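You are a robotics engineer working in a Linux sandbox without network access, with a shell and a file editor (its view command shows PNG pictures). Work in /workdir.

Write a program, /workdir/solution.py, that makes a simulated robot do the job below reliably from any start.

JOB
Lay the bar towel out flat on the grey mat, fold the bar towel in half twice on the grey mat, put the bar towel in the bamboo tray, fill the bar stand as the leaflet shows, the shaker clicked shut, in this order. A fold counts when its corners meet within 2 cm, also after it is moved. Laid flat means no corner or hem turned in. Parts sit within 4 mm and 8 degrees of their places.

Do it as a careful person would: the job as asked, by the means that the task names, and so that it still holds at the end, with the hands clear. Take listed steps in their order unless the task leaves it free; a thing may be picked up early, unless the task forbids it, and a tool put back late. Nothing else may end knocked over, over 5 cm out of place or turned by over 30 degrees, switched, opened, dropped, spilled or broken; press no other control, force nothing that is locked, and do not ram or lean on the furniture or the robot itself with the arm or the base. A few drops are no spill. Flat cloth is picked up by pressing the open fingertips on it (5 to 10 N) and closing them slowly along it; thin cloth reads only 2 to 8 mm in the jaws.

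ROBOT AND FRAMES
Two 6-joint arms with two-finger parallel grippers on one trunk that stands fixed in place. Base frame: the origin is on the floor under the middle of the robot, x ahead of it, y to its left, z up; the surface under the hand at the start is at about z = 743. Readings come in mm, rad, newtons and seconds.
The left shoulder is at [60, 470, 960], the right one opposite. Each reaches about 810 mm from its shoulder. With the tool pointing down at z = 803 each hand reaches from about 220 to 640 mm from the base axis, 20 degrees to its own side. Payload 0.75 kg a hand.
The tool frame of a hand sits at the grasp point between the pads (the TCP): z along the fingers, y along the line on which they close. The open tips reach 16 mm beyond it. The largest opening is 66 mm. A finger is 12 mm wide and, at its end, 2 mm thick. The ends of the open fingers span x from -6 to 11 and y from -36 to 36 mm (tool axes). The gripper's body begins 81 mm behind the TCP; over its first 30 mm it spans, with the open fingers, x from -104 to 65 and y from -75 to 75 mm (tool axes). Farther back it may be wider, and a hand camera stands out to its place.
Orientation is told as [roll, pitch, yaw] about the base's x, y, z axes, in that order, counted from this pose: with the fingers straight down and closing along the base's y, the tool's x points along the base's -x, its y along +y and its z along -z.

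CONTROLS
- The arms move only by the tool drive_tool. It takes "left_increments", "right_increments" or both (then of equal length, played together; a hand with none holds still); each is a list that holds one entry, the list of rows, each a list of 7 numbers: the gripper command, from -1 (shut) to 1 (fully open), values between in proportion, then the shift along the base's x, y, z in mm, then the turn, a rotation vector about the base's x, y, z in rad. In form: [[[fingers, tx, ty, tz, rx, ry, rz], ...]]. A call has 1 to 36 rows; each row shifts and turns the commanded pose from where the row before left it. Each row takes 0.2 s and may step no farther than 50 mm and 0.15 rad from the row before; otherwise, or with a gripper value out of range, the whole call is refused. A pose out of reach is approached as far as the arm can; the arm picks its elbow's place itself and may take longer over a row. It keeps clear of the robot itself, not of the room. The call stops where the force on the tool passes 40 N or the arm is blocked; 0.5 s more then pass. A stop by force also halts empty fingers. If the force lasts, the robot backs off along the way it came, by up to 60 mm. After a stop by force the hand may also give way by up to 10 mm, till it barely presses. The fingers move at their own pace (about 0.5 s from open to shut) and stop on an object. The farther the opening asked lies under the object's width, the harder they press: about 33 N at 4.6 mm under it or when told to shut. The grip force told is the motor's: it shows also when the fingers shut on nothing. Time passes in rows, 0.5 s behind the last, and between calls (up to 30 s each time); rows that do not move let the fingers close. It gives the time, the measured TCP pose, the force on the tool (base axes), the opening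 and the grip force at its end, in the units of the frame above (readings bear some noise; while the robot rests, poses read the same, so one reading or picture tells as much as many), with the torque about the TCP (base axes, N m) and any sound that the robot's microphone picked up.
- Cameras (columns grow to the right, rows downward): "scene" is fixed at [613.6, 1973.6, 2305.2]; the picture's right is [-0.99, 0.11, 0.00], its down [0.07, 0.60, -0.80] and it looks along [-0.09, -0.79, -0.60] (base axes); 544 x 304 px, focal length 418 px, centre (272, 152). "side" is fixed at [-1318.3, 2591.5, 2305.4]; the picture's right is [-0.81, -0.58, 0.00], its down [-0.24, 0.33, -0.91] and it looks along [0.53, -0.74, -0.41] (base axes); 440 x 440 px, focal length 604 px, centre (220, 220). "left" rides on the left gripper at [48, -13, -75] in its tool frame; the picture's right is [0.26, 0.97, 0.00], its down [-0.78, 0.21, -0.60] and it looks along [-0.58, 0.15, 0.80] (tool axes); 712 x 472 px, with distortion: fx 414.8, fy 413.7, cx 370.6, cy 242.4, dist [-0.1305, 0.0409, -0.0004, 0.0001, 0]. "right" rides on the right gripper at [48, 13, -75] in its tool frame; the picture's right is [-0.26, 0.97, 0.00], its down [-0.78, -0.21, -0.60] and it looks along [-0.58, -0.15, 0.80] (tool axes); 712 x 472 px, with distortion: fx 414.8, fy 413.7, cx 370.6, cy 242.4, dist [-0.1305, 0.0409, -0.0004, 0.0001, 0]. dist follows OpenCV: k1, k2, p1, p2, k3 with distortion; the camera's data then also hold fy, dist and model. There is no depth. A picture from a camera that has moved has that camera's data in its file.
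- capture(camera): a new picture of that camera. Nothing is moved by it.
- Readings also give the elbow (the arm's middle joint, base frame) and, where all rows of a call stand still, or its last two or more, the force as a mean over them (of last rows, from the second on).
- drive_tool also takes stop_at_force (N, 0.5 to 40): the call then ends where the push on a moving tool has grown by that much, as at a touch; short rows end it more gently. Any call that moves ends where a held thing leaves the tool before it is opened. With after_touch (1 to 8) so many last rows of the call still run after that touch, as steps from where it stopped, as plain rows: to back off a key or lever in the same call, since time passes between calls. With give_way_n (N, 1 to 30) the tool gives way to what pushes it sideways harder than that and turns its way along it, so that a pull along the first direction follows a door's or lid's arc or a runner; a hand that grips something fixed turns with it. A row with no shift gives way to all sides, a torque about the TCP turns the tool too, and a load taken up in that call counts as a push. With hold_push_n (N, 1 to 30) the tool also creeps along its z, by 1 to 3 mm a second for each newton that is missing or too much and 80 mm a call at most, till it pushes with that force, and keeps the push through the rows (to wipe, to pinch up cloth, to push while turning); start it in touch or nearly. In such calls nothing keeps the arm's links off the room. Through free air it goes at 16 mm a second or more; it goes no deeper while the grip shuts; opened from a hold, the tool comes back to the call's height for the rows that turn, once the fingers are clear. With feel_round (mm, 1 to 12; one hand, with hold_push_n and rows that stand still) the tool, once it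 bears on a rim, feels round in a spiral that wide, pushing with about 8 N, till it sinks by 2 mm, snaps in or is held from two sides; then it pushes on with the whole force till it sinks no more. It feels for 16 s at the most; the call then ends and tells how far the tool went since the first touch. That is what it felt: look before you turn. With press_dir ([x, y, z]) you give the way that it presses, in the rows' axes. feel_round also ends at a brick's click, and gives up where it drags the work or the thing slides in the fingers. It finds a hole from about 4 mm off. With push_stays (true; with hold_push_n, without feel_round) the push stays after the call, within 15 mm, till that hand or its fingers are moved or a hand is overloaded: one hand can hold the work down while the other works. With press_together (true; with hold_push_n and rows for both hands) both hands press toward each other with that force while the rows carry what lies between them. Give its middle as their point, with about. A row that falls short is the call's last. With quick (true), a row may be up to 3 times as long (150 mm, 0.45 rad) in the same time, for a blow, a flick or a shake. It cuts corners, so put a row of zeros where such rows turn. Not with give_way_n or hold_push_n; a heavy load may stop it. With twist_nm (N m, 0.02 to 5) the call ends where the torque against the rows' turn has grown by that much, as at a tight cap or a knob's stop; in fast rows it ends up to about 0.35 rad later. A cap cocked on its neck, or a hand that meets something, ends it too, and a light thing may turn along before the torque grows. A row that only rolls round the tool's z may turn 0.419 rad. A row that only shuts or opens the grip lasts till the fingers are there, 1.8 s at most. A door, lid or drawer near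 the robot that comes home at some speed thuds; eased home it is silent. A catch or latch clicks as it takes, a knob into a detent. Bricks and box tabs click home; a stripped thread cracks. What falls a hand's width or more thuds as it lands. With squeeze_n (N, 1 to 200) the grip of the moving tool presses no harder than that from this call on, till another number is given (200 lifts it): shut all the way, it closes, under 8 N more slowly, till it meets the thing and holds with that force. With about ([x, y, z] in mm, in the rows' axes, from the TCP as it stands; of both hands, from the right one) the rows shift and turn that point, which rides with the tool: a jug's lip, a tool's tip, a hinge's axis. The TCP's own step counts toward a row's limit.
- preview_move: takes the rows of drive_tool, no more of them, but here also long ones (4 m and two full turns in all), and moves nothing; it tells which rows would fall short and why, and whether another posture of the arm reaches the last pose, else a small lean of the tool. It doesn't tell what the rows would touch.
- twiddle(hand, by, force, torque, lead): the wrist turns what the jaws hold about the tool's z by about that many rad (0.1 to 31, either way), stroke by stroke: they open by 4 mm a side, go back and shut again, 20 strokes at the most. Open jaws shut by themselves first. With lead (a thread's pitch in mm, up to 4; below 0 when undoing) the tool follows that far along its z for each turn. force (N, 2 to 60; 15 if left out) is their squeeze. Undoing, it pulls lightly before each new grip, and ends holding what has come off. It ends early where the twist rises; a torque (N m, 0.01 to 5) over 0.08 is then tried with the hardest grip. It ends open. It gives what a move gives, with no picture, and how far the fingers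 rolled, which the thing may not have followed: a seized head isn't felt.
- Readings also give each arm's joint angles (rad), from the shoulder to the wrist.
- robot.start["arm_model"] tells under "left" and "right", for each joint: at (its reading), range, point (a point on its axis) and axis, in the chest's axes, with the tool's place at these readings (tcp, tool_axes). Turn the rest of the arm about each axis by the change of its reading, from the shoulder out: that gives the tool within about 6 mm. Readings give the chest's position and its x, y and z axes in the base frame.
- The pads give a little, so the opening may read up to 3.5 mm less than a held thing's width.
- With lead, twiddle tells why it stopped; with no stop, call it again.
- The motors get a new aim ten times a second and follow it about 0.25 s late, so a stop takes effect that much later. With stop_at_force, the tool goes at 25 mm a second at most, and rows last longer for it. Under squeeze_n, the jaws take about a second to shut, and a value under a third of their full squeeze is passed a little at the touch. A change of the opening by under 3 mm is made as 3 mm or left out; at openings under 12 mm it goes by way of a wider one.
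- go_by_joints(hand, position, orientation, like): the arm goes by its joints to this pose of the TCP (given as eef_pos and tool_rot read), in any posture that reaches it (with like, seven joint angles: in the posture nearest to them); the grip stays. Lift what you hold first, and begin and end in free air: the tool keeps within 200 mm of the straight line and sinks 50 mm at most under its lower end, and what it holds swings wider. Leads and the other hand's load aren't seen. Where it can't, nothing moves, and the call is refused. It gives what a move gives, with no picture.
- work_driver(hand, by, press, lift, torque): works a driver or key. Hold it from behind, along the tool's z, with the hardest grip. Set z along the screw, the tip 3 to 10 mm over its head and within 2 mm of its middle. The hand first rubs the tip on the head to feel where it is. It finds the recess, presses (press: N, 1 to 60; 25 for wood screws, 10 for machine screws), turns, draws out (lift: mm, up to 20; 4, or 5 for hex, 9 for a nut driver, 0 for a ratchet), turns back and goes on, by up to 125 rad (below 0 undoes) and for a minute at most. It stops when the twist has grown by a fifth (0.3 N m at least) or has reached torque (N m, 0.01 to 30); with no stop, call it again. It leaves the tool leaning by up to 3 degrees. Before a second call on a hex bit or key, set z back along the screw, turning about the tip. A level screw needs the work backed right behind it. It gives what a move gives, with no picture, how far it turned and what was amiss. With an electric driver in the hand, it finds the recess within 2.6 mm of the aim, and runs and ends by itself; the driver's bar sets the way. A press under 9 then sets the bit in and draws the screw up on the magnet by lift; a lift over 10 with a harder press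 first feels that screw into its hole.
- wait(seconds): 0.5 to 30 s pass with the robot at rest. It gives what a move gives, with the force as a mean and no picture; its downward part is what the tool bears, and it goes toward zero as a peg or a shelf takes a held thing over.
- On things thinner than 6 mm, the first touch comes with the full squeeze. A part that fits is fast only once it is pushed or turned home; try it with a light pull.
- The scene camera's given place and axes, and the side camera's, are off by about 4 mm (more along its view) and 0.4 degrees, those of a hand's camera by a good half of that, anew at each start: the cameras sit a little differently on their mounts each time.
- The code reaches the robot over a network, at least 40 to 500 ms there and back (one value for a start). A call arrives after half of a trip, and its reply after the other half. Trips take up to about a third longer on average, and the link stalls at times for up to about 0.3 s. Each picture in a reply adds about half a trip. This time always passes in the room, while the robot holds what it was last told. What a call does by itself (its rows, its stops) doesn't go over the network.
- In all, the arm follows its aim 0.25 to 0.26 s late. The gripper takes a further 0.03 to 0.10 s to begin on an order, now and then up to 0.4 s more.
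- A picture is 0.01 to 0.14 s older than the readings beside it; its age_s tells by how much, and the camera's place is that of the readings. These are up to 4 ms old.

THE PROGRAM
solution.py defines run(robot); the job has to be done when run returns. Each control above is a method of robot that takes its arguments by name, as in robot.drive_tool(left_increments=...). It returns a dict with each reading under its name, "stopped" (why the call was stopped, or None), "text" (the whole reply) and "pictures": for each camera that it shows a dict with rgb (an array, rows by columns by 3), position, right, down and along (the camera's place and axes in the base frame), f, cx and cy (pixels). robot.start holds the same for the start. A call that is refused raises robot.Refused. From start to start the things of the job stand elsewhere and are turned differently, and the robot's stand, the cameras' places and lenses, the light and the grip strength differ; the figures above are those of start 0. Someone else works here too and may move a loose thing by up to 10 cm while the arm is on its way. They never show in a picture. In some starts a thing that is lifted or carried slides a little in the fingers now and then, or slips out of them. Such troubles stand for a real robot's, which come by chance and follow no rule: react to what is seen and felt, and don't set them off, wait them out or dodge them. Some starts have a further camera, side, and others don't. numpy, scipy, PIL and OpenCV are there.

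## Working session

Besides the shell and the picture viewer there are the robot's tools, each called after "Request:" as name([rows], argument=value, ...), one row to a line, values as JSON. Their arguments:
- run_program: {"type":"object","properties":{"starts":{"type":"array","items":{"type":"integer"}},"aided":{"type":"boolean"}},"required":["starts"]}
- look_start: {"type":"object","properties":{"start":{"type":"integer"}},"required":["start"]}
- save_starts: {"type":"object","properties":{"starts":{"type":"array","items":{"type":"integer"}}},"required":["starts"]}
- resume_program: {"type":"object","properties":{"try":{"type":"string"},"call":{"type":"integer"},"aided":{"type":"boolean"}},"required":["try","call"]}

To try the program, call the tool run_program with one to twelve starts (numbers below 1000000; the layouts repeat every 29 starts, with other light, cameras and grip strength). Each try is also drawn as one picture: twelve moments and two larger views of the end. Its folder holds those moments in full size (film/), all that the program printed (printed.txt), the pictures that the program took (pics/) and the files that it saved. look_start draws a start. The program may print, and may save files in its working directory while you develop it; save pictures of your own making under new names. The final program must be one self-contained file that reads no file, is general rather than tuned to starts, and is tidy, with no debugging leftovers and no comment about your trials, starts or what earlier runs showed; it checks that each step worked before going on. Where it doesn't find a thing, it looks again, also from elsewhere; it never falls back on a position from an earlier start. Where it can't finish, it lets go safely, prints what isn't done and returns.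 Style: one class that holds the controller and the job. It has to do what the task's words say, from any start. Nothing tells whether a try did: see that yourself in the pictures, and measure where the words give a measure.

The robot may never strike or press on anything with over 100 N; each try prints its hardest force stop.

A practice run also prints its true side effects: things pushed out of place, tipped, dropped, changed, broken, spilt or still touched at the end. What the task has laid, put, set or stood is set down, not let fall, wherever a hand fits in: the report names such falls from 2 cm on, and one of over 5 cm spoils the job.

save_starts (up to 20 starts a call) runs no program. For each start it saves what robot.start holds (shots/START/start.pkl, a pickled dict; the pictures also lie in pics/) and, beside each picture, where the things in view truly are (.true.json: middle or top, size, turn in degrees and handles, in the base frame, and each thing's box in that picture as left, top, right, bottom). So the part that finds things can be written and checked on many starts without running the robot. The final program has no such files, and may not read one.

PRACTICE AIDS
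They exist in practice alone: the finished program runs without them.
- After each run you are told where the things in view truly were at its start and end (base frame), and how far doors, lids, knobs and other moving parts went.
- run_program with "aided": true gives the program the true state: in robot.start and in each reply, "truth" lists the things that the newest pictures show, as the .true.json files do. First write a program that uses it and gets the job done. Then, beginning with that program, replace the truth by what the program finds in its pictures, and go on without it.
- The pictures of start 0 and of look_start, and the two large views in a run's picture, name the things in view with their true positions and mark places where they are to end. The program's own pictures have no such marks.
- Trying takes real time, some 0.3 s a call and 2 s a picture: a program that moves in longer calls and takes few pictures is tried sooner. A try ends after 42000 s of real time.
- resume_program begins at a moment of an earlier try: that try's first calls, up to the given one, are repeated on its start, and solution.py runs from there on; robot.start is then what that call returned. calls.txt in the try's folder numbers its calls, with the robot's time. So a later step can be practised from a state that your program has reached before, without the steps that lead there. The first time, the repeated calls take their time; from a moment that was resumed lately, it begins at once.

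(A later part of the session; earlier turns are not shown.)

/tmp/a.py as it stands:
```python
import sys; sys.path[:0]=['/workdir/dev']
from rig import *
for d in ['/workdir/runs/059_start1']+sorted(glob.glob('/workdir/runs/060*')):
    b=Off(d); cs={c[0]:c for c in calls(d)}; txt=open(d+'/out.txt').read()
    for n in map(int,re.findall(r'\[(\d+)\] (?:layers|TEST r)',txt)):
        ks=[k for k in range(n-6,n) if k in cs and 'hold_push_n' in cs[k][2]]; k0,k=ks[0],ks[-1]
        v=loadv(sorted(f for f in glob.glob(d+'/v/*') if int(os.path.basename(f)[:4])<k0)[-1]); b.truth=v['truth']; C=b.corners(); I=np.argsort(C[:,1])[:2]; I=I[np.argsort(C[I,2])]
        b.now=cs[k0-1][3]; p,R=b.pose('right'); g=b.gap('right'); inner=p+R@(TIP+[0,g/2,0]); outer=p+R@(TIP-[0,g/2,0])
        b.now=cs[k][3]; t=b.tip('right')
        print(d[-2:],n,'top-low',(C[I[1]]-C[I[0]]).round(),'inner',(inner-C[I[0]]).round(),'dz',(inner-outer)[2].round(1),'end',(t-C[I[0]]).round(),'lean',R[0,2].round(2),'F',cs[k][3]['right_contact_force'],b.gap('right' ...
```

View /workdir/view/a.jpg

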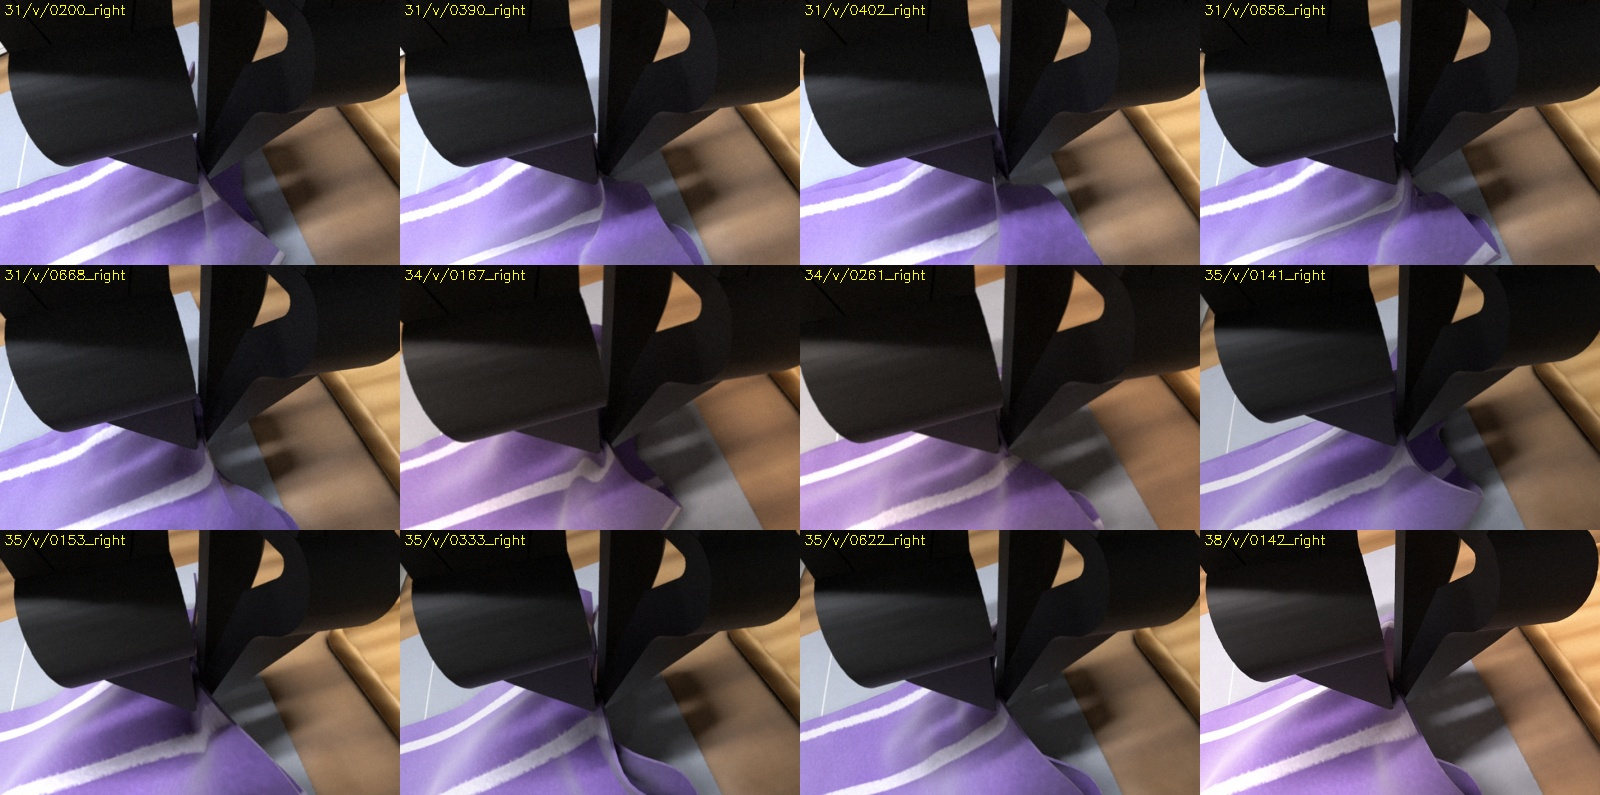

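```bash
cd /workdir && sed -i 's/C=b.corners()/C=Rig.corners(b)/' /tmp/a.py && python3 /tmp/a.py | sed -E 's/\. / /g; s/\.\]/]/g; s/ +/ /g'
```

```text
t1 159 top-low [3 3 1] inner [-64 29 5] dz 3.5 end [-63 19 0] lean 0.0 F [1.1, -4.6, 10.1] 6.9 3.8 
t1 191 top-low [1 4 1] inner [-66 26 2] dz 1.8 end [-59 21 -1] lean 0.0 F [-0.5, -3.9, 9.2] 4.6 8.4 
t1 223 top-low [-10 2 0] inner [-65 28 -4] dz 5.0 end [-65 23 -11] lean 0.01 F [-2.9, -5.9, 14.8] 2.6 4.2 
t1 251 top-low [6 1 1] inner [-45 28 2] dz 3.3 end [-36 24 -2] lean -0.0 F [3.4, -0.9, 5.8] 2.6 2.8 
t1 279 top-low [ 7 -1 1] inner [-56 31 1] dz 3.4 end [-51 27 -3] lean -0.0 F [1.5, -1.8, 7.2] 4.3 3.4 
t1 307 top-low [7 0 2] inner [-50 33 4] dz 4.4 end [-46 31 -1] lean -0.01 F [1.3, -2.8, 12.2] 4.3 3.4 
31 200 top-low [ 4 -4 5] inner [-56 29 6] dz 3.1 end [-57 18 0] lean 0.0 F [2.5, -5.1, 9.4] 7.3 2.8 
31 212 top-low [ 4 -8 10] inner [-56 24 4] dz 2.0 end [-53 17 1] lean -0.0 F [1.7, -2.8, 7.8] 2.7 7.6 
31 224 top-low [ -1 -15 9] inner [-55 19 6] dz 4.1 end [-54 -10 -2] lean -0.0 F [-1.8, -20.6, 8.6] 12.5 3.3 
31 236 top-low [12 39 0] inner [-46 42 6] dz 3.2 end [-46 26 -1] lean 0.0 F [1.0, -9.7, 7.4] 8.8 3.0 
31 390 top-low [-0 -3 6] inner [-56 27 7] dz 3.3 end [-55 17 2] lean 0.01 F [0.0, -2.5, 3.3] 2.4 3.3 
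31 402 top-low [-12 -5 9] inner [-60 28 5] dz 2.3 end [-60 18 0] lean 0.0 F [0.1, -4.9, 11.0] 10.1 2.7 
31 414 top-low [-20 -24 2] inner [-63 13 6] dz 4.2 end [-62 -8 -1] lean 0.0 F [-0.6, -15.0, 10.1] 9.2 2.8 
31 426 top-low [28 32 3] inner [-38 34 8] dz 2.9 end [-31 29 3] lean -0.01 F [-2.9, -3.6, 8.3] 2.0 7.5 
31 656 top-low [ 1 -7 4] inner [-57 27 2] dz 3.1 end [-55 17 -2] lean -0.0 F [2.1, -3.9, 8.7] 2.7 7.6 
31 668 top-low [-18 -8 23] inner [-59 25 -1] dz 2.4 end [-58 15 -5] lean -0.0 F [1.6, -3.4, 8.2] 7.3 7.6 
34 167 top-low [ 4 -3 2] inner [-58 27 4] dz 3.2 end [-57 19 -1] lean -0.0 F [1.3, -3.2, 5.3] 2.0 3.5 
34 261 top-low [ 2 -4 11] inner [-64 29 6] dz 3.0 end [-64 20 1] lean 0.0 F [3.4, -4.2, 7.7] 7.1 2.9 
35 141 top-low [ 1 -0 6] inner [-65 29 4] dz 3.0 end [-58 28 1] lean -0.0 F [2.1, -2.8, 8.5] 3.6 7.6 
35 153 top-low [-3 -9 4] inner [-59 36 6] dz 2.2 end [-57 27 0] lean -0.0 F [-0.6, -5.6, 11.3] 4.2 3.0 
35 165 top-low [-14 -16 4] inner [-59 28 6] dz 4.2 end [-58 -3 -1] lean 0.0 F [-1.0, -23.0, 5.8] 16.0 3.6 
35 177 top-low [22 7 0] inner [-40 38 5] dz 2.9 end [-36 35 4] lean -0.0 F [2.7, 2.6, 7.8] 2.5 3.7 
35 333 top-low [2 3 3] inner [-65 33 5] dz 3.2 end [-62 29 1] lean 0.01 F [-1.1, -5.7, 10.4] 9.2 2.9 
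35 622 top-low [-0 -3 7] inner [-60 29 5] dz 3.2 end [-59 20 1] lean 0.0 F [1.4, -5.8, 10.7] 7.0 2.9 
36 278 top-low [29 2 0] inner [-31 34 7] dz 3.3 end [-33 26 2] lean 0.0 F [-1.4, -4.2, 9.0] 6.8 3.0 
36 556 top-low [-2 2 4] inner [-66 35 7] dz 3.2 end [-60 34 3] lean 0.0 F [4.1, 1.5, 5.2] 3.0 2.9 
38 142 top-low [1 0 2] inner [-64 31 5] dz 3.0 end [-63 18 1] lean -0.0 F [3.2, -6.1, 9.8] 7.2 3.0 
40 297 top-low [ 2 -1 10] inner [-58 27 7] dz 3.4 end [-58 17 1] lean 0.0 F [2.6, -3.8, 9.6] 8.7 2.8 
```

```bash
cd /workdir
for s in 34 36 38 40; do grep -B1 -A1 "end len" runs/060_start$s/out.txt | grep -v "^--" | paste - - - | awk '{if ($7<348) print}' | head -4 | sed -E "s/pinch \{'right'://; s/ +/ /g; s/\t\[[0-9]+\]//g" | cut -c1-150; done; python3 tools/lays.py '049*' | sed 's/049_//'
```

```text
[1372] TRUE [[-25, -316, 120], [-116, -101, 5], [-74, 78, 14], [-28, -25, 1]] 0.37 863.0  end len 385.89 score -0.67 TRUE [[-26, -310, 118], [-108, -1
[635] TRUE [[-75, -153, 1], [-70, -327, 86], [-85, -30, 1], [-41, 70, 15]] 0.44 844.0  2.7} end len 420.54 score 0.75
[812] TRUE [[-52, -337, 110], [-65, -117, 5], [-60, 103, 2], [-61, -24, 1]] 0.38 853.0  3.0} end len 413.66 score -0.51
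[905] TRUE [[69, 79, 4], [-93, -32, 1], [-51, -330, 82], [-95, -119, 15]] 0.36 853.0  end len 413.38 score 0.66 TRUE [[7, 93, 4], [-77, -50, 2], [-37,
[562] TRUE [[-31, 53, 1], [0, 28, 14], [-41, -297, 20], [-51, -242, 7]] 0.31 852.0  end len 345.66 score 0.76 TRUE [[-7, 46, 1], [19, 26, 4], [-42, -3
[643] TRUE [[6, 63, 19], [-82, -51, 1], [-80, -320, 123], [-61, -172, 3]] 0.45 866.0  8.7} end len 409.45 score 0.78
0 111 cc 2.0 1.6 12 372 -1 -1 1 | 17 7 1 | 1.0
0 141 cc 1.6 1.6 03 374 -3 7 4 | 0 -3 1 | 1.0
1 111 cc 1.7 2.0 12 375 0 -2 1 | -1 6 6 | 0.98
10 120 cc 1.7 1.4 12 377 -1 4 6 | 2 4 1 | 0.99
13 119 cc 1.6 1.8 12 372 1 -6 3 | -3 3 1 | 0.98
4 111 cc 2.2 1.9 12 378 4 2 1 | 10 8 1 | 0.98
8 200 cc 1.9 1.9 30 373 6 6 16 | -4 5 1 | 1.0
8 230 cc 2.6 3.8 21 344 72 -46 21 | 0 29 1 | 0.96
8 260 bc 2.2 2.6 30 376 98 45 21 | 75 17 24 | 0.72
8 290 cc 2.9 1.9 21 350 56 -29 21 | 8 23 2 | 0.86
```

```bash
cd /workdir && wc -l src/*.py && ls tools dev && ls runs | tail -10
```

```text
   84 src/00_head.py
  253 src/05_funcs.py
  246 src/10_arm.py
  179 src/20_calib.py
  172 src/30_cloth_vision.py
  361 src/40_towel.py
  213 src/50_bar_vision.py
  262 src/60_bar.py
   24 src/90_main.py
 1794 total
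dev:
__pycache__
b0.py
bar1.py
bar2.py
bench.py
dry.py
ex.py
job.py
rig.py
v0.py

tools:
bar.py
bsum.sh
build.py
capst.py
ch.py
cp.py
cset.py
dryall.py
ed.py
ev.py
f2.py
inh.py
lab.py
lag.py
last.sh
lay.py
lays.py
log.sh
mont.py
moved.py
ortho.py
pics.py
pin.py
plan.py
pp.py
sl.sh
sum.py
tw.py
056_start1
057_start1
058_start1
059_start1
060_start31
060_start34
060_start35
060_start36
060_start38
060_start40
```

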